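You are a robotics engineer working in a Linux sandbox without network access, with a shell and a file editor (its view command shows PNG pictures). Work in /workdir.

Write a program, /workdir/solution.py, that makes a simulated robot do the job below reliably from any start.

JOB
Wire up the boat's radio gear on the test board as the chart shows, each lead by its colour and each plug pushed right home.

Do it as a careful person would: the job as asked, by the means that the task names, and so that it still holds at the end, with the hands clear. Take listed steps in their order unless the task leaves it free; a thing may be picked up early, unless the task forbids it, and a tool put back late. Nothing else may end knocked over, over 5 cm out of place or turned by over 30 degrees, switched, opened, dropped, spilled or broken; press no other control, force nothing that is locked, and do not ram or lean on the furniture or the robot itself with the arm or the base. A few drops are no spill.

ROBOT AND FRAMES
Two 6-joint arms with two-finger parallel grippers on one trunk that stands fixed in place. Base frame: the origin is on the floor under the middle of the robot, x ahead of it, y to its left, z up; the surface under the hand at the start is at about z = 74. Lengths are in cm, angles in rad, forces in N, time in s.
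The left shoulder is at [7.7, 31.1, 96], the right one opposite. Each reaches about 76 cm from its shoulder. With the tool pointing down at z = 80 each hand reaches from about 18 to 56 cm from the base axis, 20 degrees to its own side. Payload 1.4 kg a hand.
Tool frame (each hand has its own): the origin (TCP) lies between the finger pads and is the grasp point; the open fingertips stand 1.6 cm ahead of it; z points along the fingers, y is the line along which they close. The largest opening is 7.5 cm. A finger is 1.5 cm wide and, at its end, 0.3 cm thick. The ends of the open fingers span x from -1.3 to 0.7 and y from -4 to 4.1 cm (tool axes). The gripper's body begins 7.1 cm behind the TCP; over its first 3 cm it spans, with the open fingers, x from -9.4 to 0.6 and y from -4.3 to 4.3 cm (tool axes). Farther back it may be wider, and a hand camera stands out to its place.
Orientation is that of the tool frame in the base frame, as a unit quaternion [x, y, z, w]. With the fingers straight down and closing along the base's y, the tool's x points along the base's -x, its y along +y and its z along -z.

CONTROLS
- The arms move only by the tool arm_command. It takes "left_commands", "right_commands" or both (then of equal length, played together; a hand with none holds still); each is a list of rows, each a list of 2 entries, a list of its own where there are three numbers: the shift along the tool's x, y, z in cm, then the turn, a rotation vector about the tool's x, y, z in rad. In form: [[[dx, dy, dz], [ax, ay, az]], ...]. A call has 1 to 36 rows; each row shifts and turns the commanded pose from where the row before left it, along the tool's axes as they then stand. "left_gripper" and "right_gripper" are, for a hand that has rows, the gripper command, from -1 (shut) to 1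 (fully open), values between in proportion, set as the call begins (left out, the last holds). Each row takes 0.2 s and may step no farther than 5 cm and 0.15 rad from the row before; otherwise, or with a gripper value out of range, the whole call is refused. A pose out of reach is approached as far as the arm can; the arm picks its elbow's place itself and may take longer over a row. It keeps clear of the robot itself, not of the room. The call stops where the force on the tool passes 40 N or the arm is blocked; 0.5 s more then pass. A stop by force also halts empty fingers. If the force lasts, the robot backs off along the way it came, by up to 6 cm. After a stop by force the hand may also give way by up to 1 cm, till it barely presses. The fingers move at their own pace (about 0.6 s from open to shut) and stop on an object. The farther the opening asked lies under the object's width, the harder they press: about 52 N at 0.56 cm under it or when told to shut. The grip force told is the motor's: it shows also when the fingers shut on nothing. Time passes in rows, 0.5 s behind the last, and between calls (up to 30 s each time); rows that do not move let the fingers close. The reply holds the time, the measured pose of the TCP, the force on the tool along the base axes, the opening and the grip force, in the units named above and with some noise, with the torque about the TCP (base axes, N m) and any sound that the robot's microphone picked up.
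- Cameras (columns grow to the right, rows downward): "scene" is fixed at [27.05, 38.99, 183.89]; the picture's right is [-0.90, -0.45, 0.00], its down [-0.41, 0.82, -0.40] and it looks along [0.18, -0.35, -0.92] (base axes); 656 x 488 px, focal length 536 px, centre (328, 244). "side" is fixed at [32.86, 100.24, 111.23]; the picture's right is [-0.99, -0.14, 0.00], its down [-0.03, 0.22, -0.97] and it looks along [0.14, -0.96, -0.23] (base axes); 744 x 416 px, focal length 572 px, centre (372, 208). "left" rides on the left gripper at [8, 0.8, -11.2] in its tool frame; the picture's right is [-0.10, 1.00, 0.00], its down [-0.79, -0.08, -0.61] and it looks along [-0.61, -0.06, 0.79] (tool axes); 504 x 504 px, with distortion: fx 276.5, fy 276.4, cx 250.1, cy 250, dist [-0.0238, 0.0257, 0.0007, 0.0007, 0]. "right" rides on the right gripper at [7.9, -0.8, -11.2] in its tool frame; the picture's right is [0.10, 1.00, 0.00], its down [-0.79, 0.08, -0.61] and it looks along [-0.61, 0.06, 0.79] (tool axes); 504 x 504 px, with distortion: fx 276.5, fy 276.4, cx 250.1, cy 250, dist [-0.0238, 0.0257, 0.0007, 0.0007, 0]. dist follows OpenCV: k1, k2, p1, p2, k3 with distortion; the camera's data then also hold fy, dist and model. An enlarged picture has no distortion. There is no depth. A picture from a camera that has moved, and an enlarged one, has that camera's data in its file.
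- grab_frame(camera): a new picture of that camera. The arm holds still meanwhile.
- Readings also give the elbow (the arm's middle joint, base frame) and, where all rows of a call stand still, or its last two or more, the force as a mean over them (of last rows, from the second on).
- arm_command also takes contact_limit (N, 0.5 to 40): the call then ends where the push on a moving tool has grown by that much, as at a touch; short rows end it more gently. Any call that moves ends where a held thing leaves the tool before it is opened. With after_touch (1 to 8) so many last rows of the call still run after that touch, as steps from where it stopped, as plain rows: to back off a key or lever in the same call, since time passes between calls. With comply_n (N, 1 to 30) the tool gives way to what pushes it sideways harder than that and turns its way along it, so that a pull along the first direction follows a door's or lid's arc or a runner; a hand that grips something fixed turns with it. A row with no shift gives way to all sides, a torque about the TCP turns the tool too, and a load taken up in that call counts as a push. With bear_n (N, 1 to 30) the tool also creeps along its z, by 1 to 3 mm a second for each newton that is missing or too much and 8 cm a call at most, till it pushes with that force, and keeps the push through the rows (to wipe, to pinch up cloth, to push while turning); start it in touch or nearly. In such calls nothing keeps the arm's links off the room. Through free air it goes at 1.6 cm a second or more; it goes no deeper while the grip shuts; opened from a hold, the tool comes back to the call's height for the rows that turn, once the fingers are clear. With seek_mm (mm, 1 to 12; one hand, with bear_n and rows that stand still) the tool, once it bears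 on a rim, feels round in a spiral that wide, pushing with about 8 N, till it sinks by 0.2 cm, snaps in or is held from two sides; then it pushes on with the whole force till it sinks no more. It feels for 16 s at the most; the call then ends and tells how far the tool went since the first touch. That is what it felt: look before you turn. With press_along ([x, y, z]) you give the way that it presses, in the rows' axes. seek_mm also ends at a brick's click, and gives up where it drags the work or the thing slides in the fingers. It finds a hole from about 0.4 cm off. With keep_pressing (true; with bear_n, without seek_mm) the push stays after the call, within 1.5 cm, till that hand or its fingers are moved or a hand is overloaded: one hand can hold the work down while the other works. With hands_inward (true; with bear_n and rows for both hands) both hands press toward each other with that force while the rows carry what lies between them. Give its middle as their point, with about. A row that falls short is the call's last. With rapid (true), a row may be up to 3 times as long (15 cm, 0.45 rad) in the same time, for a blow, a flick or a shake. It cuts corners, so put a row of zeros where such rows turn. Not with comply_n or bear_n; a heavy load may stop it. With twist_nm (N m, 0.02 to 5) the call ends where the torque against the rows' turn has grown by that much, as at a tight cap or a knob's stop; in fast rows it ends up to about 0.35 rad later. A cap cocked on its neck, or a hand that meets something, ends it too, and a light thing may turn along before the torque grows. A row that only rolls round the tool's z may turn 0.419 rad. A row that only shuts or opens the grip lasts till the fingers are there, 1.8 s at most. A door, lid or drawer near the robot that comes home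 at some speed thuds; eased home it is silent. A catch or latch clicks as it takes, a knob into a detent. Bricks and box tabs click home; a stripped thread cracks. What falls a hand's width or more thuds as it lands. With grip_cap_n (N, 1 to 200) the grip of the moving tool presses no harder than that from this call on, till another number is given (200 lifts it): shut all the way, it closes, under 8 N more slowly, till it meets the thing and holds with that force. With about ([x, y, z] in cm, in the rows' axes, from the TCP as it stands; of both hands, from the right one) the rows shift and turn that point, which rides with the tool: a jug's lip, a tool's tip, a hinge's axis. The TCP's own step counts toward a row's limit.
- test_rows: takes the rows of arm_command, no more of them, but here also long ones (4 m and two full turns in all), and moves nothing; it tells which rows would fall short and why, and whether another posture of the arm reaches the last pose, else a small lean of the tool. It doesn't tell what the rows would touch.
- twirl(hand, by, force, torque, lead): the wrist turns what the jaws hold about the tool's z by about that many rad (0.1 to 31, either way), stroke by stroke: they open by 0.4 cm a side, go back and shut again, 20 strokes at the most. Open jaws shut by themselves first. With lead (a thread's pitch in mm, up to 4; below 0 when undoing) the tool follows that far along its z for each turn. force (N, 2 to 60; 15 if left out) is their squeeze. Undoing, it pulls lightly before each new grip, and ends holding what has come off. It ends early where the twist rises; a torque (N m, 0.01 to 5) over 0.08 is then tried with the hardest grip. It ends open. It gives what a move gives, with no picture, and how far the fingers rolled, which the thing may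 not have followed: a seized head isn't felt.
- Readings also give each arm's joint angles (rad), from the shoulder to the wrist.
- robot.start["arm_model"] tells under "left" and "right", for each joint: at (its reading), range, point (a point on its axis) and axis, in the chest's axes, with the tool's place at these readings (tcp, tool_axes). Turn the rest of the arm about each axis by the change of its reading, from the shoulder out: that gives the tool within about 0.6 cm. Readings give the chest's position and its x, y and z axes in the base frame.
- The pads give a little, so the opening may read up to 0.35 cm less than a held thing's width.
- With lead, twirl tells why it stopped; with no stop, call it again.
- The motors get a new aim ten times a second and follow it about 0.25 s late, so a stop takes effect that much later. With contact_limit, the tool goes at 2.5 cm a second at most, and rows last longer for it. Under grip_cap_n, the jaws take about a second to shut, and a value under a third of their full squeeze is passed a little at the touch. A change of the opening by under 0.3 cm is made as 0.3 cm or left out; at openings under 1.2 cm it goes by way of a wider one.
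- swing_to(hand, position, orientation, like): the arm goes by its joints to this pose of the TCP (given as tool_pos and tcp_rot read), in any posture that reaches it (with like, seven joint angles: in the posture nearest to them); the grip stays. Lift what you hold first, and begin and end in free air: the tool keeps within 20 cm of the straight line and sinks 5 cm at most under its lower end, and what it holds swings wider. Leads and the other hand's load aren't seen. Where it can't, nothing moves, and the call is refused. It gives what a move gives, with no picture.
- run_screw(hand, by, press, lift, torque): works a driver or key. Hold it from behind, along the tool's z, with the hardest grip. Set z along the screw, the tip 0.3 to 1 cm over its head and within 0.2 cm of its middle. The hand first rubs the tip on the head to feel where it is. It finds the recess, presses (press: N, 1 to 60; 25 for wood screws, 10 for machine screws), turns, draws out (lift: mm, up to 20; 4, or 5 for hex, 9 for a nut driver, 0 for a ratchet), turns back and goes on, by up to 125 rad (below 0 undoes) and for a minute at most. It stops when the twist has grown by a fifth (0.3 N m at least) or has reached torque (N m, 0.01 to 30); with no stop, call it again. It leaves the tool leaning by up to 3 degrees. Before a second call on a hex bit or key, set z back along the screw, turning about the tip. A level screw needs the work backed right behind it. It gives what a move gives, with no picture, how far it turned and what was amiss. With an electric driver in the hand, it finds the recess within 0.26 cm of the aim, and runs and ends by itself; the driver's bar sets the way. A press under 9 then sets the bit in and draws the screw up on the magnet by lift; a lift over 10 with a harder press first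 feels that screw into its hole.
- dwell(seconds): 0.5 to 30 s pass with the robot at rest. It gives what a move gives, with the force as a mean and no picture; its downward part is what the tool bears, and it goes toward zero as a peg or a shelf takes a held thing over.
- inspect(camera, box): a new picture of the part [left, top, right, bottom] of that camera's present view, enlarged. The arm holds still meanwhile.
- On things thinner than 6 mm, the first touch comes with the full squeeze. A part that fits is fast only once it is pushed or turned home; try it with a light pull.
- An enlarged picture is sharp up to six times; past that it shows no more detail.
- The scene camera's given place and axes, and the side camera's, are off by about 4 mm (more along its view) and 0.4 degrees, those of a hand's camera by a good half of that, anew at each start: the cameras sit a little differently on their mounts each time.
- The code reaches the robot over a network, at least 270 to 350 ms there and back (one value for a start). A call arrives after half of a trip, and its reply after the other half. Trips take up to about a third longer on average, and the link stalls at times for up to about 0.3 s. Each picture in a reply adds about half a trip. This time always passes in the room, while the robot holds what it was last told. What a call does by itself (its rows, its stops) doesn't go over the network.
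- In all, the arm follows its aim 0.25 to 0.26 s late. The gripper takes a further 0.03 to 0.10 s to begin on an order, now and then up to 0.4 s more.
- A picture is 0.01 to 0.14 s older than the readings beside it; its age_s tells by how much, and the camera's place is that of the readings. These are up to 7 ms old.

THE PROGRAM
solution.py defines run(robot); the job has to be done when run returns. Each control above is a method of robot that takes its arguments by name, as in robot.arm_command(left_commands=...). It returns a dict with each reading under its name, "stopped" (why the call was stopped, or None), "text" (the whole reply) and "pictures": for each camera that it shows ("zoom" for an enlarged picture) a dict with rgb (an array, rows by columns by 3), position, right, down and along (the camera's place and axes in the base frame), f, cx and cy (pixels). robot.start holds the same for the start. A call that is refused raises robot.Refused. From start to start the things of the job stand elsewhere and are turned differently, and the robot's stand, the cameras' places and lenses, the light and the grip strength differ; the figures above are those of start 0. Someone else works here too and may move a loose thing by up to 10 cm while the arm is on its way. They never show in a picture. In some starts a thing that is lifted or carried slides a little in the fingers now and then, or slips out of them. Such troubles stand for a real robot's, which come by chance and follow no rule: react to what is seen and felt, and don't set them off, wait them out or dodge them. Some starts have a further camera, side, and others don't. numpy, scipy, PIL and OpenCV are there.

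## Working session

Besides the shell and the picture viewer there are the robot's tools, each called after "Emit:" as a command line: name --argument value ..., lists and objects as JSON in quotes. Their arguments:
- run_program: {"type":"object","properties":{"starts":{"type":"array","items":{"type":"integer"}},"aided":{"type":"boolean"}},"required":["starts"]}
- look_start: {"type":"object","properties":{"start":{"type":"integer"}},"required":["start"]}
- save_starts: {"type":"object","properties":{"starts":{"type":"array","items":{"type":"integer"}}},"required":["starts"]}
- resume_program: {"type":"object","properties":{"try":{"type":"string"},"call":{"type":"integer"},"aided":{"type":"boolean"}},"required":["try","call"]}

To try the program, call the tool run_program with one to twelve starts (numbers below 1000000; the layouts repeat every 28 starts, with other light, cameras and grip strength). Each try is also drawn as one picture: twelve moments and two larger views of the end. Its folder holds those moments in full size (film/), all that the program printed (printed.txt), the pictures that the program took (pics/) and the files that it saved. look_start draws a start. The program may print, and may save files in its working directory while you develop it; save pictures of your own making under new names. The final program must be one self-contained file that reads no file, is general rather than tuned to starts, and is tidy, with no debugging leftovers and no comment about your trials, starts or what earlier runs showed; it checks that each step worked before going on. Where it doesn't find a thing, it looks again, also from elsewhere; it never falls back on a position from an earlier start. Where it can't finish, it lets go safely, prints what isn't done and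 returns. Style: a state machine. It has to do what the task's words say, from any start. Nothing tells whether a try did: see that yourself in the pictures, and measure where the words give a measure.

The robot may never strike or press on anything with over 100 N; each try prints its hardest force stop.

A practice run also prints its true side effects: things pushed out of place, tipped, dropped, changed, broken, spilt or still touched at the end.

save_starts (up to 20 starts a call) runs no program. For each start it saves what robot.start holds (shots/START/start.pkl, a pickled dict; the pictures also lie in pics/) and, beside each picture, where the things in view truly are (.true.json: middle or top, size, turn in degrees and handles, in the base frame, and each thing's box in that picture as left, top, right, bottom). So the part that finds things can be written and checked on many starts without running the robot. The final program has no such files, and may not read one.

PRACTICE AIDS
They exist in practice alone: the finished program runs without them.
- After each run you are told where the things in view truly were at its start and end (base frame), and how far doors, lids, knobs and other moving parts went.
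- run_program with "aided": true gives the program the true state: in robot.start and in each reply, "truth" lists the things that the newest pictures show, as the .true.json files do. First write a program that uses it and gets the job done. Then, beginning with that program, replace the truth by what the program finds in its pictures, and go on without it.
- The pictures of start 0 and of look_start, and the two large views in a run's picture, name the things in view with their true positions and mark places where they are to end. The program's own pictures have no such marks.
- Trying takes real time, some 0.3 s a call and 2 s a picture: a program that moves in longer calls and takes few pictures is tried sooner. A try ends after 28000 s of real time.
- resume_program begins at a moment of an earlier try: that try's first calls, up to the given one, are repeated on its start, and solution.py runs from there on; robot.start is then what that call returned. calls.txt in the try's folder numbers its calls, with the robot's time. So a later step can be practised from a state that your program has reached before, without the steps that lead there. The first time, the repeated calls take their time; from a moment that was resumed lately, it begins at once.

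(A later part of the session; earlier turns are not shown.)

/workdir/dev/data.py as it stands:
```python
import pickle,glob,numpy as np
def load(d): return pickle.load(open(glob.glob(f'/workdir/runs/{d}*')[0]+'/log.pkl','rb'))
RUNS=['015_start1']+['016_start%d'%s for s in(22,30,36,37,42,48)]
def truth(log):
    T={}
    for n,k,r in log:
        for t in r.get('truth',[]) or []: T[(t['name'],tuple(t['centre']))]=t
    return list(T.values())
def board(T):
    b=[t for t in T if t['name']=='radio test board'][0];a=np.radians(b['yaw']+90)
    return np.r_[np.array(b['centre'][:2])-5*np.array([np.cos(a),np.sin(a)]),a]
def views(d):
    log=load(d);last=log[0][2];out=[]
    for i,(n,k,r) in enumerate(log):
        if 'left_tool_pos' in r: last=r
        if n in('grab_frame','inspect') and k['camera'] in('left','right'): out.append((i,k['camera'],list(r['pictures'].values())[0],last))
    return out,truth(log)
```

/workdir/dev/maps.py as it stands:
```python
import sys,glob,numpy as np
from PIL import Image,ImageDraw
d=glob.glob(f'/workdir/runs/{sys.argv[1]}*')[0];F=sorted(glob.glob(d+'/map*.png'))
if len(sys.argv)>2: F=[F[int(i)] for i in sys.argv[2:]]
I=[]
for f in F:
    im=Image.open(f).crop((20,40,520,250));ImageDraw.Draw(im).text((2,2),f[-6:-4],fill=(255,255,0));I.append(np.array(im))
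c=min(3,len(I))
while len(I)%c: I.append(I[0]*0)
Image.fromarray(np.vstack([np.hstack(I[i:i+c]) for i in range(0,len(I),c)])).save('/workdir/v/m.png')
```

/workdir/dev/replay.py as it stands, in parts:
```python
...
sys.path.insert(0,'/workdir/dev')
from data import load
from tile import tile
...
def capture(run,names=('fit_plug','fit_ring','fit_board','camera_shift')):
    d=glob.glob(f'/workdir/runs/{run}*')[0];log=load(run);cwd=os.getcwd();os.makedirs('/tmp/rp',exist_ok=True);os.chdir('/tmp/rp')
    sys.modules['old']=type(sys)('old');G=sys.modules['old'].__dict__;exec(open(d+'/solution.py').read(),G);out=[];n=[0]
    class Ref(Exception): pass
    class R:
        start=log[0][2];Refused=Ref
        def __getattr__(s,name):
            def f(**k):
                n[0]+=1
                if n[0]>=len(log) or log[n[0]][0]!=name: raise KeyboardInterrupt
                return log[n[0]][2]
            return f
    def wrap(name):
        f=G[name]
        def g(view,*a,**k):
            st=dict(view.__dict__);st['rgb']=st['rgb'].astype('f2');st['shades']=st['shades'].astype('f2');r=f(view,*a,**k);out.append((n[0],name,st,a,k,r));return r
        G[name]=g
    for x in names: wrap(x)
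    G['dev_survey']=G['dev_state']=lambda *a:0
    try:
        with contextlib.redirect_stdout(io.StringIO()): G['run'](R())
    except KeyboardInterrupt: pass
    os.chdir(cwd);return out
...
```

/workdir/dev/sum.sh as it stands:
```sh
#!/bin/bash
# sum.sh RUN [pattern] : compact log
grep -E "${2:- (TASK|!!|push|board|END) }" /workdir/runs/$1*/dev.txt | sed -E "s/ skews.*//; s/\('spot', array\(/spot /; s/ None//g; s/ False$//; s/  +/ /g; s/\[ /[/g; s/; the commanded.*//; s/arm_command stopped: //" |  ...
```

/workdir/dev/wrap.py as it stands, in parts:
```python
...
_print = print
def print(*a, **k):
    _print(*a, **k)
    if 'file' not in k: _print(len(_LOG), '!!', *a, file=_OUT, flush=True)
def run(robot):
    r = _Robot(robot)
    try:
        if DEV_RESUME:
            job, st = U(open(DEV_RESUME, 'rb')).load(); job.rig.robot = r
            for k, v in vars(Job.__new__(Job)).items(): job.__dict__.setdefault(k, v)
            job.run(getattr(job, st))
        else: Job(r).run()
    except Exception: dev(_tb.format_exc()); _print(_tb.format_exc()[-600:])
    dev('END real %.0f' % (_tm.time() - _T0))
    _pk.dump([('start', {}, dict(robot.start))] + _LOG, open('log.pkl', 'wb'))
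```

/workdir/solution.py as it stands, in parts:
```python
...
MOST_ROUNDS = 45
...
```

```bash
cd /workdir; sed -i "s#glob.glob(f'/workdir/runs/{d}\*')\[0\]#rundir(d)#" dev/data.py; sed -i "1a def rundir(d):\n    import os\n    p='/workdir/runs/'+d.rstrip('/')\n    return p if os.path.isdir(p) else glob.glob(p+'*')[0]" dev/data.py
sed -i "s#glob.glob(f'/workdir/runs/{run}\*')\[0\]#rundir(run)#; s/from data import load/from data import load,rundir/" dev/replay.py
sed -i "s#d=glob.glob(f'/workdir/runs/{sys.argv\[1\]}\*')\[0\]#sys.path.insert(0,'/workdir/dev');from data import rundir;d=rundir(sys.argv[1])#" dev/maps.py
sed -i 's#/workdir/runs/$1\*/dev.txt#/workdir/runs/$1/dev.txt#' dev/sum.sh
cat > dev/mkstate.py <<'E'
"""python dev/mkstate.py RUN CALL... : replays RUN and pickles the job as the (last) state entered at that call -> /workdir/runs/RUN/stCALL.pkl"""
import sys,os,io,contextlib;sys.path.insert(0,'/workdir/dev')
from data import load,rundir
run=sys.argv[1];want=[int(x) for x in sys.argv[2:]];d=rundir(run);log=load(run);os.makedirs('/tmp/rp',exist_ok=True);os.chdir('/tmp/rp')
sys.modules['old']=type(sys)('old');G=sys.modules['old'].__dict__;exec(open(d+'/solution.py').read(),G);n=[0]
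class Ref(Exception): pass
class R:
    start=log[0][2];Refused=Ref
    def __getattr__(s,name):
        def f(**k):
            n[0]+=1
            if n[0]>max(want) or log[n[0]][0]!=name: raise KeyboardInterrupt
            return log[n[0]][2]
        return f
def hook(job,state):
    if n[0] in want:
        r=job.rig.robot;job.rig.robot=None
        G['_P'](open(f'{d}/st{n[0]}.pkl','wb')).dump((job,state.__name__));job.rig.robot=r;print(n[0],state.__name__,file=sys.stderr)
G['dev_state']=hook;G['dev_survey']=lambda *a:0
try:
    with contextlib.redirect_stdout(io.StringIO()): G['run'](R())
except KeyboardInterrupt: pass
E
python - <<'E'
s=open('/workdir/dev/wrap.py').read()
s=s.replace("""    _print(*a, **k)
    if 'file' not in k: _print(len(_LOG), '!!', *a, file=_OUT, flush=True)""","""    if 'file' in k or str(a[0])[:8] in ('All eigh', 'Not done'): _print(*a, **k)
    if 'file' not in k: _print(len(_LOG), '!!', *a, file=_OUT, flush=True)""")
s=s.replace("def run(robot):\n","MOST_ROUNDS = min(MOST_ROUNDS, 24)\ndef run(robot):\n")
open('/workdir/dev/wrap.py','w').write(s)
E
time python dev/mkstate.py 021_start8 220 227 ; sed -n '/^201 TASK/,/^232/p' runs/021_start8/dev.txt | cut -c1-140
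```

```text
201 TASK blue [ -5.8 -17.2] -42.00 left [35.  0.  0.] False 3.20 cost 0.32 socket 12.00 None None False
201 == take real 437 t 382.90
206 camera shift None
206 hover 1.17 [ 0.19 -1.24  1.14] [-3.86  1.65] 0.86
207 above [0.21 0.41 0.28]
208 above [ 0.25 -0.1   0.33]
209 above [-0.09  0.22 -0.28]
210 above [ 0.26 -0.16  0.16]
211 down [ 0.08 -0.04 -0.03] [-0.4, 1.3, 4.6]
212 shut [ 0.13 -0.14 -0.03] 1.10
214 hold [-0.26  0.04 -0.  ] [-0.43  1.7 ] 0.52 1.08
214 == carry real 459 t 409.30
215 == sight_board real 470 t 414.10
216 gate 0.62 [-0.21  0.27 -0.5 ] [1.27 0.36 0.04]
217 hold [-0.2  -0.02  0.01] [0.3  2.33] 0.64 1.08
217 == steady_board real 472 t 414.10
220 holder [ 0.16  0.07 -0.53] [  1.8 -10.3   6.8]
220 == approach real 480 t 421.50
221 first [-3.28  0.23  0.27]
222 hold [-0.24 -0.07  0.01] [0.1  1.83] 0.71 1.08
222 ring [-0.   -0.11 -0.19] 1.00
222 == line_up real 487 t 424.20
224 hold [-0.23 -0.03  0.01] [0.43 2.08] 0.74 1.08
224 ring [ 0.01 -0.06 -0.16] 0.29
224 run [-0.3  -0.17  0.17]
225 run [-0.33 -0.14  0.21]
226 run [-0.8   0.11 -0.19]
227 run [-0.76  0.02 -0.1 ]
227 == push_home real 517 t 438.90
228 push 21 [1.01 0.03 0.15]  [ 0.18  0.05 -0.62]
229 push 27 [1.04 0.02 0.15]  [ 0.23  0.03 -0.63]
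230 heard snap
230 push 33 [ 3.98 -0.14  0.41] snap [ 1.12  0.2  -0.54]
230 == let_go real 562 t 460.60
234 == look_over real 573 t 468.80
238 view left 0.88
239 view right 0.81
239 seated? yellow -22.80 [1.]
239 seated? yellow 0.75 [1. 1.]
239 seated? blue 5.75 [1. 1.]
239 seated? blue 12.00 [1. 1.]
239 board [49.75 -6.74] -16.35 skews [0.14 0.39 0.03 0.61 2.11 1.09] [ 0.35 -0.33  0.58 -1.39  1.66 -1.92]
239 plugs g(-13.6,23.4,-162|1.26) g(21.8,36.0,30|1.14) r(-5.2,-34.0,-162|1.26) seated [-22.8, 0.75, 5.75, 12.0]
239 == choose real 580 t 473.70
239 TASK green [-13.6  23.4] -162.00 left [20.  0.  0.] True 3.20 cost 4.03 socket None ('spot', array([-20. ,   4.8]), -108) [-21.5   31.29
239 == take real 582 t 473.70
244 camera shift None
244 hover 1.30 [-0.77  0.09  0.05] [-2.33 -1.92] 0.83
245 above [0.17 0.16 0.1 ]
246 down [-0.1   0.17  0.15] [-1.8, 0.1, 9.7]
247 shut [0.03 0.11 0.15] 1.08
248 == lay_down real 600 t 493.30
251 laid [ 0.33 -0.19  0.33] 1.08 [0.7, 0.7, 6.7]
253 == look_over real 639 t 511.20
257 view left 0.73
258 view right 0.82
258 seated? yellow -22.80 [1.]
258 seated? yellow 0.75 [1. 1.]
258 seated? blue 5.75 [1. 1.]
258 seated? blue 12.00 [1. 1.]
258 board [44.43 -7.23] -3.89 skews [ 0.12  0.22 -0.1   0.95  2.73 -0.  ] [ 0.29 -0.26  0.26 -0.52  1.55 -2.31]
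258 plugs g(-12.8,11.0,-120|1.30) g(13.0,35.8,42|1.25) r(-6.8,-31.2,-174|1.27) seated [-22.8, 0.75, 5.75, 12.0]
258 == choose real 651 t 516.40
258 TASK green [-12.8  11. ] -120.00 left [20.  0.  0.] False 3.20 cost 5.69 socket None ('spot', array([-11.6,   9. ]), 0) [-19.    28.22  
258 == take real 653 t 516.40
263 camera shift None
263 hover 1.30 [-0.31 -1.13  0.13] [ 4.78 -1.81] 0.87
264 above [0.33 0.15 0.18]
265 above [ 0.04  0.11 -0.01]
266 down [ 0.1  -0.03  0.29] [0.1, 3.5, 10.5]
267 shut [ 0.75 -0.45  0.29] 1.08
268 == lay_down real 672 t 541.40
271 laid [ 1.04 -0.73  0.69] 1.08 [0.0, 1.5, 8.2]
273 == look_over real 704 t 560.10
277 view left 0.85
278 view right 0.78
278 seated? yellow -22.80 [1.]
278 seated? yellow 0.75 [1. 1.]
278 seated? blue 5.75 [1. 1.]
278 seated? blue 12.00 [1. 1.]
278 board [44.24 -7.39] -4.44 skews [ 0.1   0.52 -0.19 -0.59  2.73  1.14] [ 0.28 -0.28  0.4  -2.31  1.08 -1.8 ]
278 plugs g(-6.6,32.8,24|1.30) g(-10.0,7.4,-36|1.30) r(-6.6,-31.2,-174|1.27) seated [-22.8, 0.75, 5.75, 12.0]
278 == choose real 711 t 564.70
278 TASK green [-6.6 32.8] 24.00 left [35.  0.  0.] False 3.20 cost 1.58 socket 23.25 None None False
278 == take real 711 t 564.70
283 camera shift None
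283 hover 1.30 [-0.76  0.46  0.72] [2.47 0.76] 0.87
284 above [-0.03 -0.1   0.01]
285 down [-0.15 -0.02 -0.06] [-5.3, -3.4, 13.7]
286 STOPPED arm_command stopped in row 1 (left hand): the force on the tool passed its limit at 40 N (the readings are from after the stop);
286 !! take: arm_command stopped: stopped in row 1 (left hand): the force on the tool passed its limit at 40 N (the readings are from after 
286 == recover real 720 t 580.00
288 == look_over real 723 t 584.50
292 view left 0.85
293 view right 0.78
293 seated? yellow -22.80 [1.]
293 seated? yellow 0.75 [1. 1.]
293 seated? blue 5.75 [1. 1.]
293 seated? blue 12.00 [1. 1.]
293 board [44.21 -7.43] -4.46 skews [ 0.09  0.63 -0.2  -0.56  2.81  0.82] [ 0.32 -0.38  0.51 -2.31  1.17 -1.87]
293 plugs g(-10.0,7.4,-36|1.30) g(-6.4,33.0,24|1.29) r(-6.6,-31.2,-174|1.28) seated [-22.8, 0.75, 5.75, 12.0]
293 == choose real 728 t 589.20
293 TASK green [-10.    7.4] -36.00 left [35.  0.  0.] False 3.20 cost 1.58 socket 23.25 None None False
293 == take real 728 t 589.20
298 camera shift None
298 hover 1.30 [-0.14 -0.48  1.5 ] [-1.87  5.89] 0.63
299 above [0.13 0.05 0.12]
300 down [ 0.06 -0.05 -0.38] [-1.5, 1.0, 6.4]
301 shut [ 0.15 -0.1  -0.37] 1.08
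303 hold [ 0.15 -0.03  0.05] [-0.01 15.13] 0.81 1.08
303 == carry real 752 t 607.50
304 == sight_board real 757 t 611.40
305 gate 0.57 [ 0.14 -0.24 -0.37] [-1.02  0.19 -0.69]
306 hold [ 0.15 -0.05  0.05] [ 0.56 15.1 ] 0.62 1.08
306 == steady_board real 761 t 611.40
309 holder [-0.18 -0.01 -0.25] [1.8  2.47 7.  ]
309 == approach real 770 t 619.20
310 first [-3.41 -0.12  0.09]
311 hold [ 0.47 -0.1   0.05] [0.38 8.7 ] 0.26 1.08
311 !! approach: the plug sits badly in the fingers
311 == recover real 778 t 622.10
313 TASK green [-6.43 23.14] -1.00 left [35.  0.  0.] False 3.20 cost 0 socket None ('spot', array([-11.6,  14.6]), 36) None False
313 == lay_down real 786 t 626.80
315 laid [-0.37  0.35  0.35] 1.08 [-3.5, 1.8, 8.9]
317 == look_over real 805 t 639.10
321 view left 0.87
322 view right 0.78
322 seated? yellow -22.80 [1.]
322 seated? yellow 0.75 [1. 1.]
322 seated? blue 5.75 [1. 1.]
322 seated? blue 12.00 [1. 1.]
322 board [44.45 -7.53] -5.02 skews [ 0.07  0.5  -0.16 -0.74  2.13  1.55] [ 0.32 -0.23  0.59 -2.25  1.13 -1.71]
322 plugs g(-7.2,33.6,30|1.30) g(-11.0,14.6,-6|1.27) r(-6.6,-31.2,-174|1.28) seated [-22.8, 0.75, 5.75, 12.0]
322 == choose real 812 t 644.30
322 TASK red [ -6.6 -31.2] -174.00 right [20.  0.  0.] True 3.20 cost 4.20 socket None ('spot', array([-11.6, -20.4]), -60) [-19.   -30.77  
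322 == take real 812 t 644.30
327 camera shift [-0.09 -0.13  0.09]
327 hover 1.30 [-0.45 -0.36 -0.22] [0.61 2.18] 0.71
328 above [0.09 0.13 0.1 ]
329 down [-0.15  0.05 -0.33] [-1.0, 0.8, 8.2]
330 shut [ 0.01 -0.22 -0.33] 1.08
331 == lay_down real 828 t 662.70
334 laid [ 1.51  0.22 -0.24] 1.08 [0.4, -1.1, 0.9]
336 == look_over real 865 t 680.90
340 view left 0.84
341 view right 0.76
341 seated? yellow -22.80 []
341 seated? yellow 0.75 [1. 1.]
341 seated? blue 5.75 [1. 1.]
341 seated? blue 12.00 [1. 1.]
341 board [44.31 -7.37] -3.84 skews [ 0.15  0.61 -0.05  0.03  2.92  0.4 ] [ 0.31 -0.41  0.59 -2.31  0.79 -2.41]
341 plugs g(-6.8,33.6,30|1.29) g(-10.8,14.6,-12|1.26) r(-11.4,-20.0,-66|1.28) r(1.0,-29.0,-60|1.26) seated [-22.8, 0.75, 5.75, 12.0]
341 == choose real 873 t 686.20
341 TASK red [-11.4 -20. ] -66.00 right [20.  0.  0.] False 3.20 cost 5.60 socket None ('spot', array([ -6. , -14.8]), -60) [-19.   -24.28  
341 == take real 874 t 686.20
346 camera shift None
346 hover 1.30 [ 0.05  0.61 -0.34] [ 5.2  -0.58] 0.87
347 above [ 0.1  -0.06  0.06]
348 down [-0.03 -0.08 -0.18] [-0.6, 0.1, 8.7]
349 shut [ 0.53  0.18 -0.25] 1.08
350 == lay_down real 901 t 706.20
353 laid [ 1.18  0.45 -0.05] 1.08 [-0.2, 0.8, 0.6]
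355 == look_over real 933 t 722.80
359 view left 0.82
360 view right 0.77
360 seated? yellow -22.80 [1.]
360 seated? yellow 0.75 [1. 1.]
360 seated? blue 5.75 [1. 1.]
360 seated? blue 12.00 [1. 1.]
360 board [44.44 -7.55] -4.52 skews [ 0.1   0.47 -0.22 -0.54  2.63  0.84] [ 0.3  -0.24  0.54 -1.94  1.01 -1.84]
360 plugs g(-7.2,33.6,30|1.29) g(-11.0,14.6,-6|1.28) r(-4.4,-14.6,-72|1.24) r(-2.2,-23.4,-24|1.20) seated [-22.8, 0.75, 5.75, 12.0]
360 == choose real 939 t 727.90
360 TASK red [ -2.2 -23.4] -24.00 right [35.  0. 12.] False 3.20 cost 5.91 socket -13.10 None None False
360 == take real 940 t 727.90
365 camera shift None
365 hover 1.27 [-0.65  0.58  0.02] [-10.14  -1.07] 0.67
366 above [ 0.19 -0.14  0.08]
367 down [-0.08 -0.13 -0.22] [-3.2, -0.8, 8.0]
368 shut [ 0.13  0.61 -0.29] 1.15
370 hold [0.18 0.03 0.02] [0.19 2.18] 0.48 1.13
370 == carry real 961 t 747.80
371 == sight_board real 970 t 751.30
372 gate 0.09 [ 1.2  -0.83  0.41] [-4.24 -3.01  3.07]
372 !! sight_board: the board is not where it was
372 == recover real 972 t 751.30
373 TASK red [-13.53 -16.15] -2.00 right [35.  0.  0.] False 3.20 cost 0 socket None ('spot', array([-8.8, -5. ]), 0) None False
373 == lay_down real 980 t 754.90
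374 heard pop
375 laid [0.94 0.61 0.13] 1.08 [-2.7, -1.5, 5.2]
377 == look_over real 1016 t 765.90
381 view left 0.83
382 view right 0.65
382 seated? yellow -22.80 [0.09]
382 seated? yellow 0.75 [1. 1.]
382 seated? blue 5.75 [1. 1.]
382 seated? blue 12.00 [1.]
382 board [41.44 -2.57] -13.76 skews [ 0.17  0.2  -0.1  -1.91  2.42  1.44] [ 0.51  0.23  0.98 -2.63  2.38 -0.51]
382 plugs y(-1.6,-8.2,42|1.24) g(-9.4,9.0,0|1.30) g(-8.0,28.6,42|1.29) r(-0.6,-10.8,174|1.19) seated [0.75, 5.75, 12.0]
382 == choose real 1027 t 770.90
382 TASK yellow [-1.6 -8.2] 42.00 right [ 42.  -7. -12.] False 2.40 cost 5.81 socket -22.80 None None False
382 == take real 1027 t 770.90
387 camera shift None
387 hover 1.18 [-1.27  0.46  0.29] [-2.58  4.92] 0.86
388 above [0.24 0.   0.11]
389 down [-0.05 -0.11 -0.55] [-1.8, -0.7, 4.6]
390 shut [-0.18 -0.1  -0.61] 1.08
392 hold [0.96 0.13 0.11] [ 1.63 12.64] 0.64 1.08
392 == carry real 1052 t 791.50
393 == sight_board real 1060 t 795.50
394 gate 0.50 [-0.43 -0.33 -0.58] [-2.72 -1.09 -0.44]
395 hold [0.81 0.08 0.1 ] [ 0.87 13.16] 0.69 1.06
395 == steady_board real 1062 t 795.50
398 holder [-0.19 -0.25  1.14] [ 1.8  -0.97  7.  ]
398 == approach real 1070 t 803.30
399 first [-4.21 -0.44  0.99]
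400 hold [1.14 0.25 0.14] [ 0.79 15.27] 0.64 1.06
400 !! approach: the plug sits badly in the fingers
400 == recover real 1076 t 805.00
402 TASK yellow [ -8.43 -22.64] 0.00 right [42. -7.  0.] False 2.40 cost 0 socket None ('spot', array([ -6. , -14.8]), 72) None False
402 == lay_down real 1088 t 810.30
404 laid [ 0.99  0.42 -0.59] 1.08 [-0.6, 1.0, 1.7]
406 == look_over real 1110 t 823.70
410 view left 0.83
411 view right 0.74
411 seated? yellow 0.75 [1. 1.]
411 seated? blue 5.75 [1. 1.]
411 seated? blue 12.00 [1. 1.]
411 board [42.12 -2.52] -12.56 skews [0.13 0.57 0.08 0.31 1.75 1.19] [ 0.66 -0.56  1.94 -0.88  1.   -2.21]
411 plugs y(-5.4,-14.0,42|1.27) g(-8.4,28.6,36|1.30) g(-9.8,9.6,0|1.27) r(-0.6,-11.4,-144|1.20) seated [0.75, 5.75, 12.0]
411 == choose real 1117 t 829.10
411 TASK yellow [ -5.4 -14. ] 42.00 right [35.  0.  0.] False 3.20 cost 0.22 socket -22.80 None None False
411 == take real 1117 t 829.10
416 camera shift None
416 hover 1.30 [ 0.25 -0.17 -1.09] [ 0.9  -2.37] 0.87
417 above [0.08 0.05 0.07]
418 down [-0.17 -0.15 -0.47] [-4.6, 0.0, 11.6]
419 shut [ 0.1  -0.03 -0.46] 1.06
421 hold [0.34 0.06 0.03] [0.06 1.13] 0.62 1.06
421 == carry real 1132 t 847.50
422 == sight_board real 1140 t 851.80
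423 gate 0.54 [-0.63  0.61  0.03] [-0.23 -0.9  -0.19]
424 hold [ 0.34 -0.01  0.02] [-0.28  1.34] 0.69 1.06
424 == steady_board real 1143 t 851.80
427 holder [-0.05 -0.15  1.14] [ 1.8  -0.97  7.  ]
427 == approach real 1152 t 859.40
428 first [-4.65 -0.19  1.8 ]
429 hold [0.76 0.24 0.06] [-0.9   3.43] 0.76 1.06
429 ring [-0.01  0.29  0.14] 0.31
430 first [-3.97 -0.1   1.9 ]
431 hold [0.39 0.04 0.03] [-0.41  1.49] 0.71 1.06
431 ring [-0.01  0.24  0.14] 0.31
432 first [-4.35 -0.26  1.77]
433 hold [0.38 0.04 0.03] [-0.26  1.45] 0.69 1.06
433 ring [-0.02  0.47 -0.1 ] 0.22
434 first [-4.36 -0.27  1.75]
435 hold [0.39 0.04 0.03] [-0.3   1.38] 0.74 1.06
435 ring [-0.02  0.45 -0.12] 0.21
435 !! approach: the socket does not show
435 == recover real 1173 t 866.50
437 TASK yellow [-13.59 -20.29] -4.00 right [35.  0.  0.] False 3.20 cost 0 socket None ('spot', array([ -6. , -28.8]), -48) None False
437 == lay_down real 1188 t 873.10
439 laid [-9.57 -0.19  5.39] 1.06 [-1.1, 1.4, 1.0]
441 == look_over real 1213 t 884.80
445 view left 0.80
446 view right 0.70
446 seated? yellow 0.75 [1. 1.]
446 seated? blue 5.75 [1. 1.]
446 seated? blue 12.00 [1. 1.]
446 board [43.16 -2.93] -10.27 skews [0.21 0.4  0.45 0.15 1.45 0.59] [ 0.6  -0.34  2.06 -0.6  -0.05 -2.24]
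446 plugs y(20.0,-35.8,114|1.01) g(-8.2,29.2,36|1.30) g(-10.4,10.2,0|1.29) r(-1.4,-11.6,-150|1.14) r(-0.6,-18.4,-78|1.13) seated [0.75, 5.75
446 == choose real 1224 t 890.00
446 TASK yellow [ 20.  -35.8] 114.00 right [20.  7.  0.] True 3.20 cost 7.75 socket None ('spot', array([-13.,  -5.]), 132) None False
446 == take real 1225 t 890.00
451 camera shift None
451 !! take: the yellow plug is not where it was
451 == recover real 1231 t 899.60
453 == look_over real 1233 t 904.10
457 view left 0.81
458 view right 0.73
458 seated? yellow 0.75 [1. 1.]
458 seated? blue 5.75 [1. 1.]
458 seated? blue 12.00 [1. 1.]
458 board [43.2 -2.9] -10.30 skews [0.24 0.59 0.68 0.22 1.21 0.42] [ 0.7  -0.51  2.3  -1.42 -0.27 -2.28]
458 plugs y(19.8,-35.4,114|1.07) g(-8.2,29.0,36|1.29) g(-10.6,10.2,0|1.28) r(-1.4,-11.6,-144|1.21) r(-0.8,-18.0,-78|1.07) seated [0.75, 5.75
458 == choose real 1240 t 909.60
458 TASK yellow [ 19.8 -35.4] 114.00 right [20.  7.  0.] True 3.20 cost 9.30 socket None ('spot', array([-13.,  -5.]), 132) None False
458 == take real 1240 t 909.60
463 camera shift None
463 !! take: the yellow plug is not where it was
463 == recover real 1247 t 919.30
465 == look_over real 1250 t 924.20
469 view left 0.85
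470 view right 0.71
470 seated? yellow 0.75 [1. 1.]
470 seated? blue 5.75 [1. 1.]
470 seated? blue 12.00 [1. 1.]
470 board [43.62 -3.06] -10.58 skews [ 0.19  0.46  0.67 -0.14  0.61  0.45] [ 0.66 -0.31  2.37 -1.11 -0.68 -1.96]
470 plugs y(20.2,-35.4,114|1.04) g(-8.2,29.2,36|1.30) g(-10.6,10.2,0|1.27) r(-1.4,-11.4,-150|1.19) r(-0.8,-18.0,-78|1.04) seated [0.75, 5.75
470 == choose real 1256 t 929.60
470 TASK yellow [ 20.2 -35.4] 114.00 right [20.  7.  0.] True 3.20 cost 10.74 socket None ('spot', array([-13. ,  -3.6]), 132) None False
470 == take real 1260 t 929.60
475 camera shift None
475 !! take: the yellow plug is not where it was
475 == recover real 1269 t 942.60
477 == look_over real 1273 t 947.70
481 view left 0.82
482 view right 0.72
482 seated? yellow 0.75 [1. 1.]
482 seated? blue 5.75 [1. 1.]
482 seated? blue 12.00 [1. 1.]
482 board [43.31 -2.96] -10.28 skews [0.25 0.6  0.85 0.37 0.75 0.57] [ 0.67 -0.47  2.46 -1.46 -0.57 -2.25]
482 plugs y(19.8,-35.6,114|1.04) g(-8.2,29.0,36|1.30) g(-10.2,10.2,-6|1.29) r(-1.4,-11.6,-144|1.22) r(-0.6,-18.4,-78|1.01) seated [0.75, 5.7
482 == choose real 1279 t 953.00
482 TASK yellow [ 19.8 -35.6] 114.00 right [20.  7.  0.] True 3.20 cost 12.31 socket None ('spot', array([-13.,  -5.]), 132) None False
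482 == take real 1283 t 953.00
487 camera shift None
< truncated lines 317-471 >
...K red [ -2.  -18.6] -60.00 right [35. 14.  0.] False 2.40 cost 11.53 socket None ('spot', array([ -8.8, -27.4]), -60) [-19.     0.51 
608 == take real 1612 t 1222.70
613 camera shift None
613 hover 1.30 [-0.39  1.03  0.02] [-2.03 -1.92] 0.87
614 above [-0.21 -0.16  0.02]
615 down [ 0.06  0.03 -0.23] [-2.0, 0.8, 4.0]
616 shut [ 0.07  0.03 -0.32] 1.08
617 == lay_down real 1627 t 1243.40
620 laid [-0.04  0.09 -0.32] 1.06 [-7.7, 4.1, 17.7]
622 == look_over real 1656 t 1261.10
626 view left 0.82
627 view right 0.76
627 seated? yellow 0.75 [1. 1.]
627 seated? blue 5.75 [1. 1.]
627 seated? blue 12.00 [1. 1.]
627 seated? green 23.25 []
627 seated? green 17.00 [1.]
627 board [43.99 -4.21] -8.57 skews [ 0.14  0.44 -0.18  0.74  3.1   0.14] [ 0.36 -0.44  0.61 -0.73  1.32 -2.35]
627 plugs y(19.8,-35.2,114|1.02) r(-12.4,-2.0,24|1.29) r(-8.6,-27.2,-54|1.27) seated [0.75, 5.75, 12.0, 23.25, 17.0]
627 == choose real 1663 t 1265.90
627 TASK red [-12.4  -2. ] 24.00 left [35.  0.  0.] False 3.20 cost 1.33 socket -4.25 None None False
627 == take real 1663 t 1265.90
632 camera shift None
632 hover 1.30 [-0.65 -1.29  0.91] [-0.86 -0.42] 0.87
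633 above [0.14 0.25 5.29]
634 above [0.13 0.24 5.28]
635 above [0.12 0.23 5.28]
636 above [0.13 0.22 5.28]
637 down [0.12 0.2  7.08] [-0.9, 2.0, -0.4]
638 shut [0.05 0.14 6.94] 0.00
639 !! take: the fingers have not got it (opening 0.0 cm)
639 == recover real 1676 t 1285.20
641 == look_over real 1680 t 1291.50
645 view left 0.83
646 view right 0.78
646 seated? yellow 0.75 [1. 1.]
646 seated? blue 5.75 [1. 1.]
646 seated? blue 12.00 [1. 1.]
646 seated? green 23.25 []
646 seated? green 17.00 [1. 1.]
646 board [44.17 -4.13] -9.16 skews [ 0.08  0.46 -0.32  0.23  2.79  0.72] [ 0.39 -0.39  0.72 -1.25  1.25 -2.19]
646 plugs y(20.0,-34.8,114|1.04) r(-8.0,-27.6,-48|1.29) r(-12.8,-2.2,30|1.29) seated [0.75, 5.75, 12.0, 23.25, 17.0]
646 == choose real 1686 t 1296.80
646 TASK red [-12.8  -2.2] 30.00 left [35.  0.  0.] False 3.20 cost 1.27 socket -4.25 None None False
646 == take real 1686 t 1296.80
651 camera shift None
651 hover 1.30 [-0.43 -1.25  0.96] [-6.62  0.04] 0.86
652 above [0.25 0.17 4.94]
653 above [0.24 0.15 4.94]
654 above [0.23 0.16 4.93]
655 above [0.22 0.16 4.92]
656 down [0.2  0.15 6.71] [0.3, -1.6, 0.7]
657 shut [0.17 0.17 6.69] 0.00
658 !! take: the fingers have not got it (opening 0.0 cm)
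658 == recover real 1698 t 1316.10
660 == look_over real 1702 t 1322.90
664 view left 0.85
665 view right 0.81
665 seated? yellow 0.75 [1. 1.]
665 seated? blue 5.75 [1. 1.]
665 seated? blue 12.00 [1. 1.]
665 seated? green 23.25 []
665 seated? green 17.00 [1. 1.]
665 board [44.29 -4.15] -9.17 skews [ 0.06  0.44 -0.3   0.25  2.5   0.74] [ 0.37 -0.38  0.73 -1.08  1.16 -2.15]
665 plugs y(20.0,-35.0,114|0.99) r(-8.0,-27.6,-48|1.28) r(-12.4,-2.2,24|1.29) seated [0.75, 5.75, 12.0, 23.25, 17.0]
665 == choose real 1707 t 1328.20
665 TASK red [-12.4  -2.2] 24.00 left [35.  0.  0.] False 3.20 cost 1.27 socket -4.25 None None False
665 == take real 1708 t 1328.20
670 camera shift None
670 hover 1.30 [-0.84 -1.18  1.03] [-0.36  0.26] 0.87
671 above [0.14 0.07 5.28]
672 above [0.13 0.06 5.28]
673 above [0.13 0.06 5.27]
674 above [0.12 0.05 5.27]
675 down [0.11 0.05 7.  ] [0.0, 2.2, 0.7]
676 shut [0.1  0.02 6.99] 0.00
677 !! take: the fingers have not got it (opening 0.0 cm)
677 == recover real 1720 t 1347.20
679 == look_over real 1724 t 1353.50
683 view left 0.83
684 view right 0.78
684 seated? yellow 0.75 [1. 1.]
684 seated? blue 5.75 [1. 1.]
684 seated? blue 12.00 [1. 1.]
684 seated? green 23.25 []
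684 seated? green 17.00 [1. 1.]
684 board [44.32 -4.23] -9.49 skews [ 0.05  0.36 -0.4   0.12  2.47  0.83] [ 0.35 -0.29  0.62 -1.01  1.38 -1.88]
684 plugs y(20.0,-35.0,114|1.08) r(-12.8,-2.2,30|1.30) r(-8.0,-27.6,-48|1.28) seated [0.75, 5.75, 12.0, 23.25, 17.0]
684 == choose real 1730 t 1358.90
684 TASK yellow [ 20. -35.] 114.00 right [20.  7.  0.] True 3.20 cost 16.28 socket None ('spot', array([-11.6, -10.6]), 120) None False
684 == take real 1730 t 1358.90
689 camera shift None
689 !! take: the yellow plug is not where it was
689 == recover real 1737 t 1368.80
691 == look_over real 1739 t 1373.70
695 view left 0.82
696 view right 0.78
696 seated? yellow 0.75 [1. 1.]
696 seated? blue 5.75 [1. 1.]
696 seated? blue 12.00 [1. 1.]
696 seated? green 23.25 []
696 seated? green 17.00 [1.]
696 board [44.09 -4.15] -8.37 skews [ 0.09  0.39 -0.34  0.77  3.2  -0.18] [ 0.34 -0.4   0.57 -0.64  1.14 -2.51]
696 plugs y(19.6,-35.2,114|0.98) r(-12.4,-2.0,24|1.29) r(-8.2,-27.4,-48|1.28) seated [0.75, 5.75, 12.0, 23.25, 17.0]
696 == choose real 1746 t 1379.20
696 TASK yellow [ 19.6 -35.2] 114.00 right [20.  7.  0.] True 3.20 cost 17.77 socket None ('spot', array([-11.6, -10.6]), 120) None False
696 == take real 1746 t 1379.20
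701 camera shift None
701 !! take: the yellow plug is not where it was
701 == recover real 1752 t 1389.00
703 == look_over real 1755 t 1394.00
707 view left 0.82
708 view right 0.77
708 seated? yellow 0.75 [1. 1.]
708 seated? blue 5.75 [1. 1.]
708 seated? blue 12.00 [1. 1.]
708 seated? green 23.25 []
708 seated? green 17.00 [1.]
708 board [43.95 -4.15] -8.60 skews [ 0.13  0.5  -0.24  0.7   3.13  0.23] [ 0.36 -0.48  0.65 -1.02  1.29 -2.44]
708 plugs y(19.8,-35.2,114|1.04) r(-12.6,-2.2,24|1.29) r(-8.2,-27.4,-48|1.27) seated [0.75, 5.75, 12.0, 23.25, 17.0]
708 == choose real 1761 t 1399.40
708 TASK yellow [ 19.8 -35.2] 114.00 right [20.  7.  0.] True 3.20 cost 19.28 socket None ('spot', array([-11.6, -10.6]), 120) None False
708 == take real 1761 t 1399.40
713 camera shift None
713 !! take: the yellow plug is not where it was
713 == recover real 1767 t 1409.20
715 == look_over real 1770 t 1414.10
719 view left 0.84
720 view right 0.78
720 seated? yellow 0.75 [1. 1.]
720 seated? blue 5.75 [1. 1.]
720 seated? blue 12.00 [1. 1.]
720 seated? green 23.25 []
720 seated? green 17.00 [1.]
720 board [43.94 -4.12] -8.53 skews [ 0.12  0.48 -0.26  0.7   3.29  0.09] [ 0.37 -0.47  0.64 -0.84  1.33 -2.5 ]
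720 plugs y(19.8,-35.0,114|1.05) r(-12.4,-2.0,24|1.29) r(-8.4,-27.4,-54|1.27) seated [0.75, 5.75, 12.0, 23.25, 17.0]
720 == choose real 1776 t 1419.60
720 TASK yellow [ 19.8 -35. ] 114.00 right [20.  7.  0.] True 3.20 cost 20.78 socket None ('spot', array([-11.6, -10.6]), 120) None False
720 == take real 1776 t 1419.60
725 camera shift None
725 !! take: the yellow plug is not where it was
725 == recover real 1782 t 1429.50
727 == look_over real 1784 t 1434.80
731 view left 0.84
732 view right 0.77
732 seated? yellow 0.75 [1. 1.]
732 seated? blue 5.75 [1. 1.]
732 seated? blue 12.00 [1. 1.]
732 seated? green 23.25 []
732 seated? green 17.00 [1.]
732 board [43.93 -4.09] -8.52 skews [ 0.14  0.51 -0.19  0.75  3.22  0.25] [ 0.38 -0.49  0.68 -0.96  1.27 -2.56]
732 plugs y(20.0,-35.4,114|0.99) r(-12.4,-2.0,30|1.29) r(-8.4,-27.4,-54|1.27) seated [0.75, 5.75, 12.0, 23.25, 17.0]
732 == choose real 1790 t 1440.30
732 TASK red [-12.4  -2. ] 30.00 left [35.  0.  0.] False 3.20 cost 1.32 socket -4.25 None None False
732 == take real 1790 t 1440.30
737 camera shift None
737 hover 1.30 [-0.68 -1.36  0.84] [-7.21 -0.48] 0.87
738 above [0.18 0.18 4.97]
739 above [0.18 0.17 4.87]
740 above [0.17 0.17 4.87]
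741 above [0.16 0.16 4.86]
742 down [0.14 0.16 6.65] [0.9, -1.3, 0.9]
743 shut [0.11 0.17 6.64] 0.00
744 !! take: the fingers have not got it (opening 0.0 cm)
744 == recover real 1802 t 1460.00
746 == look_over real 1806 t 1466.70
750 view left 0.86
751 view right 0.79
751 seated? yellow 0.75 [1. 1.]
751 seated? blue 5.75 [1. 1.]
751 seated? blue 12.00 [1. 1.]
751 seated? green 23.25 []
751 seated? green 17.00 [1. 1.]
751 board [44.19 -4.2 ] -9.19 skews [ 0.08  0.48 -0.27  0.24  2.63  0.83] [ 0.37 -0.41  0.68 -1.15  1.3  -2.21]
751 plugs y(20.0,-34.8,114|1.04) r(-8.0,-27.6,-48|1.28) r(-12.8,-2.2,30|1.29) seated [0.75, 5.75, 12.0, 23.25, 17.0]
751 == choose real 1813 t 1472.10
751 TASK red [-12.8  -2.2] 30.00 left [35.  0.  0.] False 3.20 cost 1.27 socket -4.25 None None False
751 == take real 1813 t 1472.10
756 camera shift None
756 hover 1.30 [-0.45 -1.15  0.94] [-6.69  0.06] 0.87
757 above [0.24 0.19 4.84]
758 above [0.23 0.18 4.83]
759 above [0.22 0.18 4.83]
760 above [0.21 0.18 4.82]
761 down [0.2  0.18 6.61] [0.3, -0.1, 0.4]
762 shut [0.19 0.2  6.6 ] 0.00
763 !! take: the fingers have not got it (opening 0.0 cm)
763 == recover real 1824 t 1491.80
765 == look_over real 1827 t 1498.60
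769 view left 0.85
770 view right 0.79
770 seated? yellow 0.75 [1. 1.]
770 seated? blue 5.75 [1. 1.]
770 seated? blue 12.00 [1. 1.]
770 seated? green 23.25 []
770 seated? green 17.00 [1. 1.]
770 board [44.19 -4.17] -9.29 skews [ 0.05  0.42 -0.42  0.2   2.73  0.77] [ 0.35 -0.36  0.59 -1.    1.47 -2.02]
770 plugs y(20.0,-35.0,114|1.06) r(-12.6,-2.2,24|1.29) r(-8.0,-27.6,-48|1.27) seated [0.75, 5.75, 12.0, 23.25, 17.0]
770 == choose real 1833 t 1504.10
770 TASK red [-12.6  -2.2] 24.00 left [35.  0.  0.] False 3.20 cost 1.27 socket -4.25 None None False
770 == take real 1833 t 1504.10
775 camera shift None
775 hover 1.30 [-0.52 -1.19  1.06] [-0.35 -0.89] 0.83
776 above [0.18 0.07 5.16]
777 above [0.18 0.06 5.16]
778 above [0.18 0.05 5.16]
779 above [0.18 0.04 5.16]
780 down [0.17 0.02 6.96] [0.3, 2.6, 1.0]
781 shut [ 0.16 -0.    6.95] 0.00
782 !! take: the fingers have not got it (opening 0.0 cm)
782 == recover real 1843 t 1523.50
784 == look_over real 1846 t 1529.90
788 view left 0.85
789 view right 0.78
789 seated? yellow 0.75 [1. 1.]
789 seated? blue 5.75 [1. 1.]
789 seated? blue 12.00 [1. 1.]
789 seated? green 23.25 []
789 seated? green 17.00 [1. 1.]
789 board [44.2  -4.15] -9.35 skews [ 0.03  0.38 -0.52  0.14  2.82  0.69] [ 0.37 -0.32  0.6  -1.    1.49 -2.01]
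789 plugs y(20.0,-35.0,114|1.03) r(-8.0,-27.6,-48|1.28) r(-12.8,-2.2,30|1.30) seated [0.75, 5.75, 12.0, 23.25, 17.0]
789 == choose real 1852 t 1535.30
789 TASK red [-12.8  -2.2] 30.00 left [35.  0.  0.] False 3.20 cost 1.27 socket -4.25 None None False
789 == take real 1852 t 1535.30
794 camera shift None
794 hover 1.30 [-0.46 -1.34  1.12] [-6.29  0.41] 0.87
795 above [0.27 0.17 5.2 ]
796 above [0.27 0.15 5.19]
797 above [0.25 0.14 5.18]
798 above [0.24 0.14 5.17]
799 down [0.25 0.12 6.96] [1.1, -0.5, 0.8]
800 shut [0.23 0.13 6.9 ] 0.00
801 !! take: the fingers have not got it (opening 0.0 cm)
801 == recover real 1861 t 1554.80
803 == look_over real 1865 t 1561.80
807 view left 0.82
808 view right 0.80
808 seated? yellow 0.75 [1. 1.]
808 seated? blue 5.75 [1. 1.]
808 seated? blue 12.00 [1. 1.]
808 seated? green 23.25 []
808 seated? green 17.00 [1. 1.]
808 board [44.16 -4.13] -9.36 skews [ 0.04  0.41 -0.45  0.15  2.72  0.81] [ 0.39 -0.33  0.67 -1.12  1.46 -2.15]
808 plugs y(19.8,-34.8,114|1.04) r(-8.0,-27.6,-48|1.28) r(-12.8,-2.2,30|1.30) seated [0.75, 5.75, 12.0, 23.25, 17.0]
808 == choose real 1870 t 1567.20
808 TASK yellow [ 19.8 -34.8] 114.00 right [20.  7.  0.] True 3.20 cost 22.64 socket None ('spot', array([-13. ,  -6.4]), 132) None False
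808 == take real 1870 t 1567.20
813 camera shift None
813 !! take: the yellow plug is not where it was
813 == recover real 1874 t 1577.10
815 == look_over real 1877 t 1582.50
819 view left 0.83
820 view right 0.78
820 seated? yellow 0.75 [1. 1.]
820 seated? blue 5.75 [1. 1.]
820 seated? blue 12.00 [1. 1.]
820 seated? green 23.25 []
820 seated? green 17.00 [1.]
820 board [44.05 -4.19] -8.71 skews [ 0.09  0.38 -0.34  0.59  3.02  0.1 ] [ 0.34 -0.38  0.53 -0.59  1.48 -2.24]
820 plugs y(19.6,-35.0,114|1.01) r(-12.4,-2.0,24|1.29) r(-8.4,-27.4,-54|1.27) seated [0.75, 5.75, 12.0, 23.25, 17.0]
820 == choose real 1881 t 1587.90
820 TASK yellow [ 19.6 -35. ] 114.00 right [20.  7.  0.] True 3.20 cost 23.75 socket None ('spot', array([-11.6, -10.6]), 120) None False
820 == take real 1882 t 1587.90
825 camera shift None
825 !! take: the yellow plug is not where it was
825 == recover real 1887 t 1597.50
827 == look_over real 1889 t 1602.60
831 view left 0.82
832 view right 0.76
832 seated? yellow 0.75 [1. 1.]
832 seated? blue 5.75 [1. 1.]
832 seated? blue 12.00 [1. 1.]
832 seated? green 23.25 []
832 seated? green 17.00 [1.]
832 board [43.86 -4.15] -8.52 skews [ 0.12  0.5  -0.35  0.79  3.48  0.  ] [ 0.37 -0.5   0.59 -0.83  1.4  -2.47]
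832 plugs y(19.6,-35.0,114|1.00) r(-12.4,-2.0,24|1.29) r(-8.4,-27.4,-54|1.27) seated [0.75, 5.75, 12.0, 23.25, 17.0]
832 == choose real 1894 t 1608.00
832 TASK yellow [ 19.6 -35. ] 114.00 right [20.  7.  0.] True 3.20 cost 25.26 socket None ('spot', array([-11.6, -10.6]), 120) None False
832 == take real 1894 t 1608.00
837 camera shift None
837 !! take: the yellow plug is not where it was
837 == recover real 1898 t 1617.80
839 == look_over real 1900 t 1623.00
843 view left 0.82
844 view right 0.78
844 seated? yellow 0.75 [1. 1.]
844 seated? blue 5.75 [1. 1.]
844 seated? blue 12.00 [1. 1.]
844 seated? green 23.25 []
844 seated? green 17.00 [1.]
844 board [43.87 -4.13] -8.51 skews [ 0.12  0.54 -0.29  0.71  3.41  0.1 ] [ 0.38 -0.52  0.63 -0.91  1.39 -2.55]
844 plugs y(19.8,-35.0,114|1.03) r(-12.6,-2.2,24|1.29) r(-8.4,-27.4,-54|1.26) seated [0.75, 5.75, 12.0, 23.25, 17.0]
844 == choose real 1906 t 1628.90
844 TASK yellow [ 19.8 -35. ] 114.00 right [20.  7.  0.] True 3.20 cost 26.78 socket None ('spot', array([-11.6, -10.6]), 120) None False
844 == take real 1906 t 1628.90
849 camera shift None
849 !! take: the yellow plug is not where it was
849 == recover real 1911 t 1638.80
851 == look_over real 1913 t 1643.90
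855 view left 0.82
856 view right 0.78
856 seated? yellow 0.75 [1. 1.]
856 seated? blue 5.75 [1. 1.]
856 seated? blue 12.00 [1. 1.]
856 seated? green 23.25 []
856 seated? green 17.00 [1.]
856 board [44.06 -4.27] -8.87 skews [ 0.1   0.44 -0.33  0.55  3.    0.35] [ 0.35 -0.43  0.63 -0.69  1.34 -2.15]
856 plugs y(20.2,-35.4,114|0.97) r(-12.4,-2.0,24|1.29) r(-8.4,-27.4,-54|1.26) seated [0.75, 5.75, 12.0, 23.25, 17.0]
856 == choose real 1918 t 1649.50
856 TASK red [-12.4  -2. ] 24.00 left [35.  0.  0.] False 3.20 cost 1.30 socket -4.25 None None False
856 == take real 1919 t 1649.50
861 camera shift None
861 hover 1.30 [-0.74 -1.3   1.  ] [-0.5  -0.04] 0.84
862 above [0.13 0.08 5.33]
863 above [0.14 0.06 5.33]
864 above [0.13 0.04 5.33]
865 above [0.13 0.03 5.33]
866 down [0.12 0.02 7.13] [-0.2, 2.1, -0.3]
867 shut [0.14 0.01 7.13] 0.00
868 !! take: the fingers have not got it (opening 0.0 cm)
868 == recover real 1928 t 1668.60
870 == look_over real 1931 t 1674.90
874 view left 0.83
875 view right 0.77
875 seated? yellow 0.75 [1. 1.]
875 seated? blue 5.75 [1. 1.]
875 seated? blue 12.00 [1. 1.]
875 seated? green 23.25 []
875 seated? green 17.00 [1. 1.]
875 board [44.08 -4.2 ] -9.23 skews [ 0.08  0.49 -0.39  0.35  2.95  0.79] [ 0.37 -0.43  0.63 -1.21  1.45 -2.15]
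875 plugs y(20.0,-35.0,114|1.05) r(-8.0,-27.6,-48|1.29) r(-12.8,-2.2,30|1.29) seated [0.75, 5.75, 12.0, 23.25, 17.0]
875 == choose real 1936 t 1680.20
875 == finish real 1936 t 1680.20
879 !! Not done: yellow (1 not home), red (2 not home)
879 END real 1939220 approach
227 push_home

real	0m17.012s
user	0m15.789s
sys	0m1.322s
```

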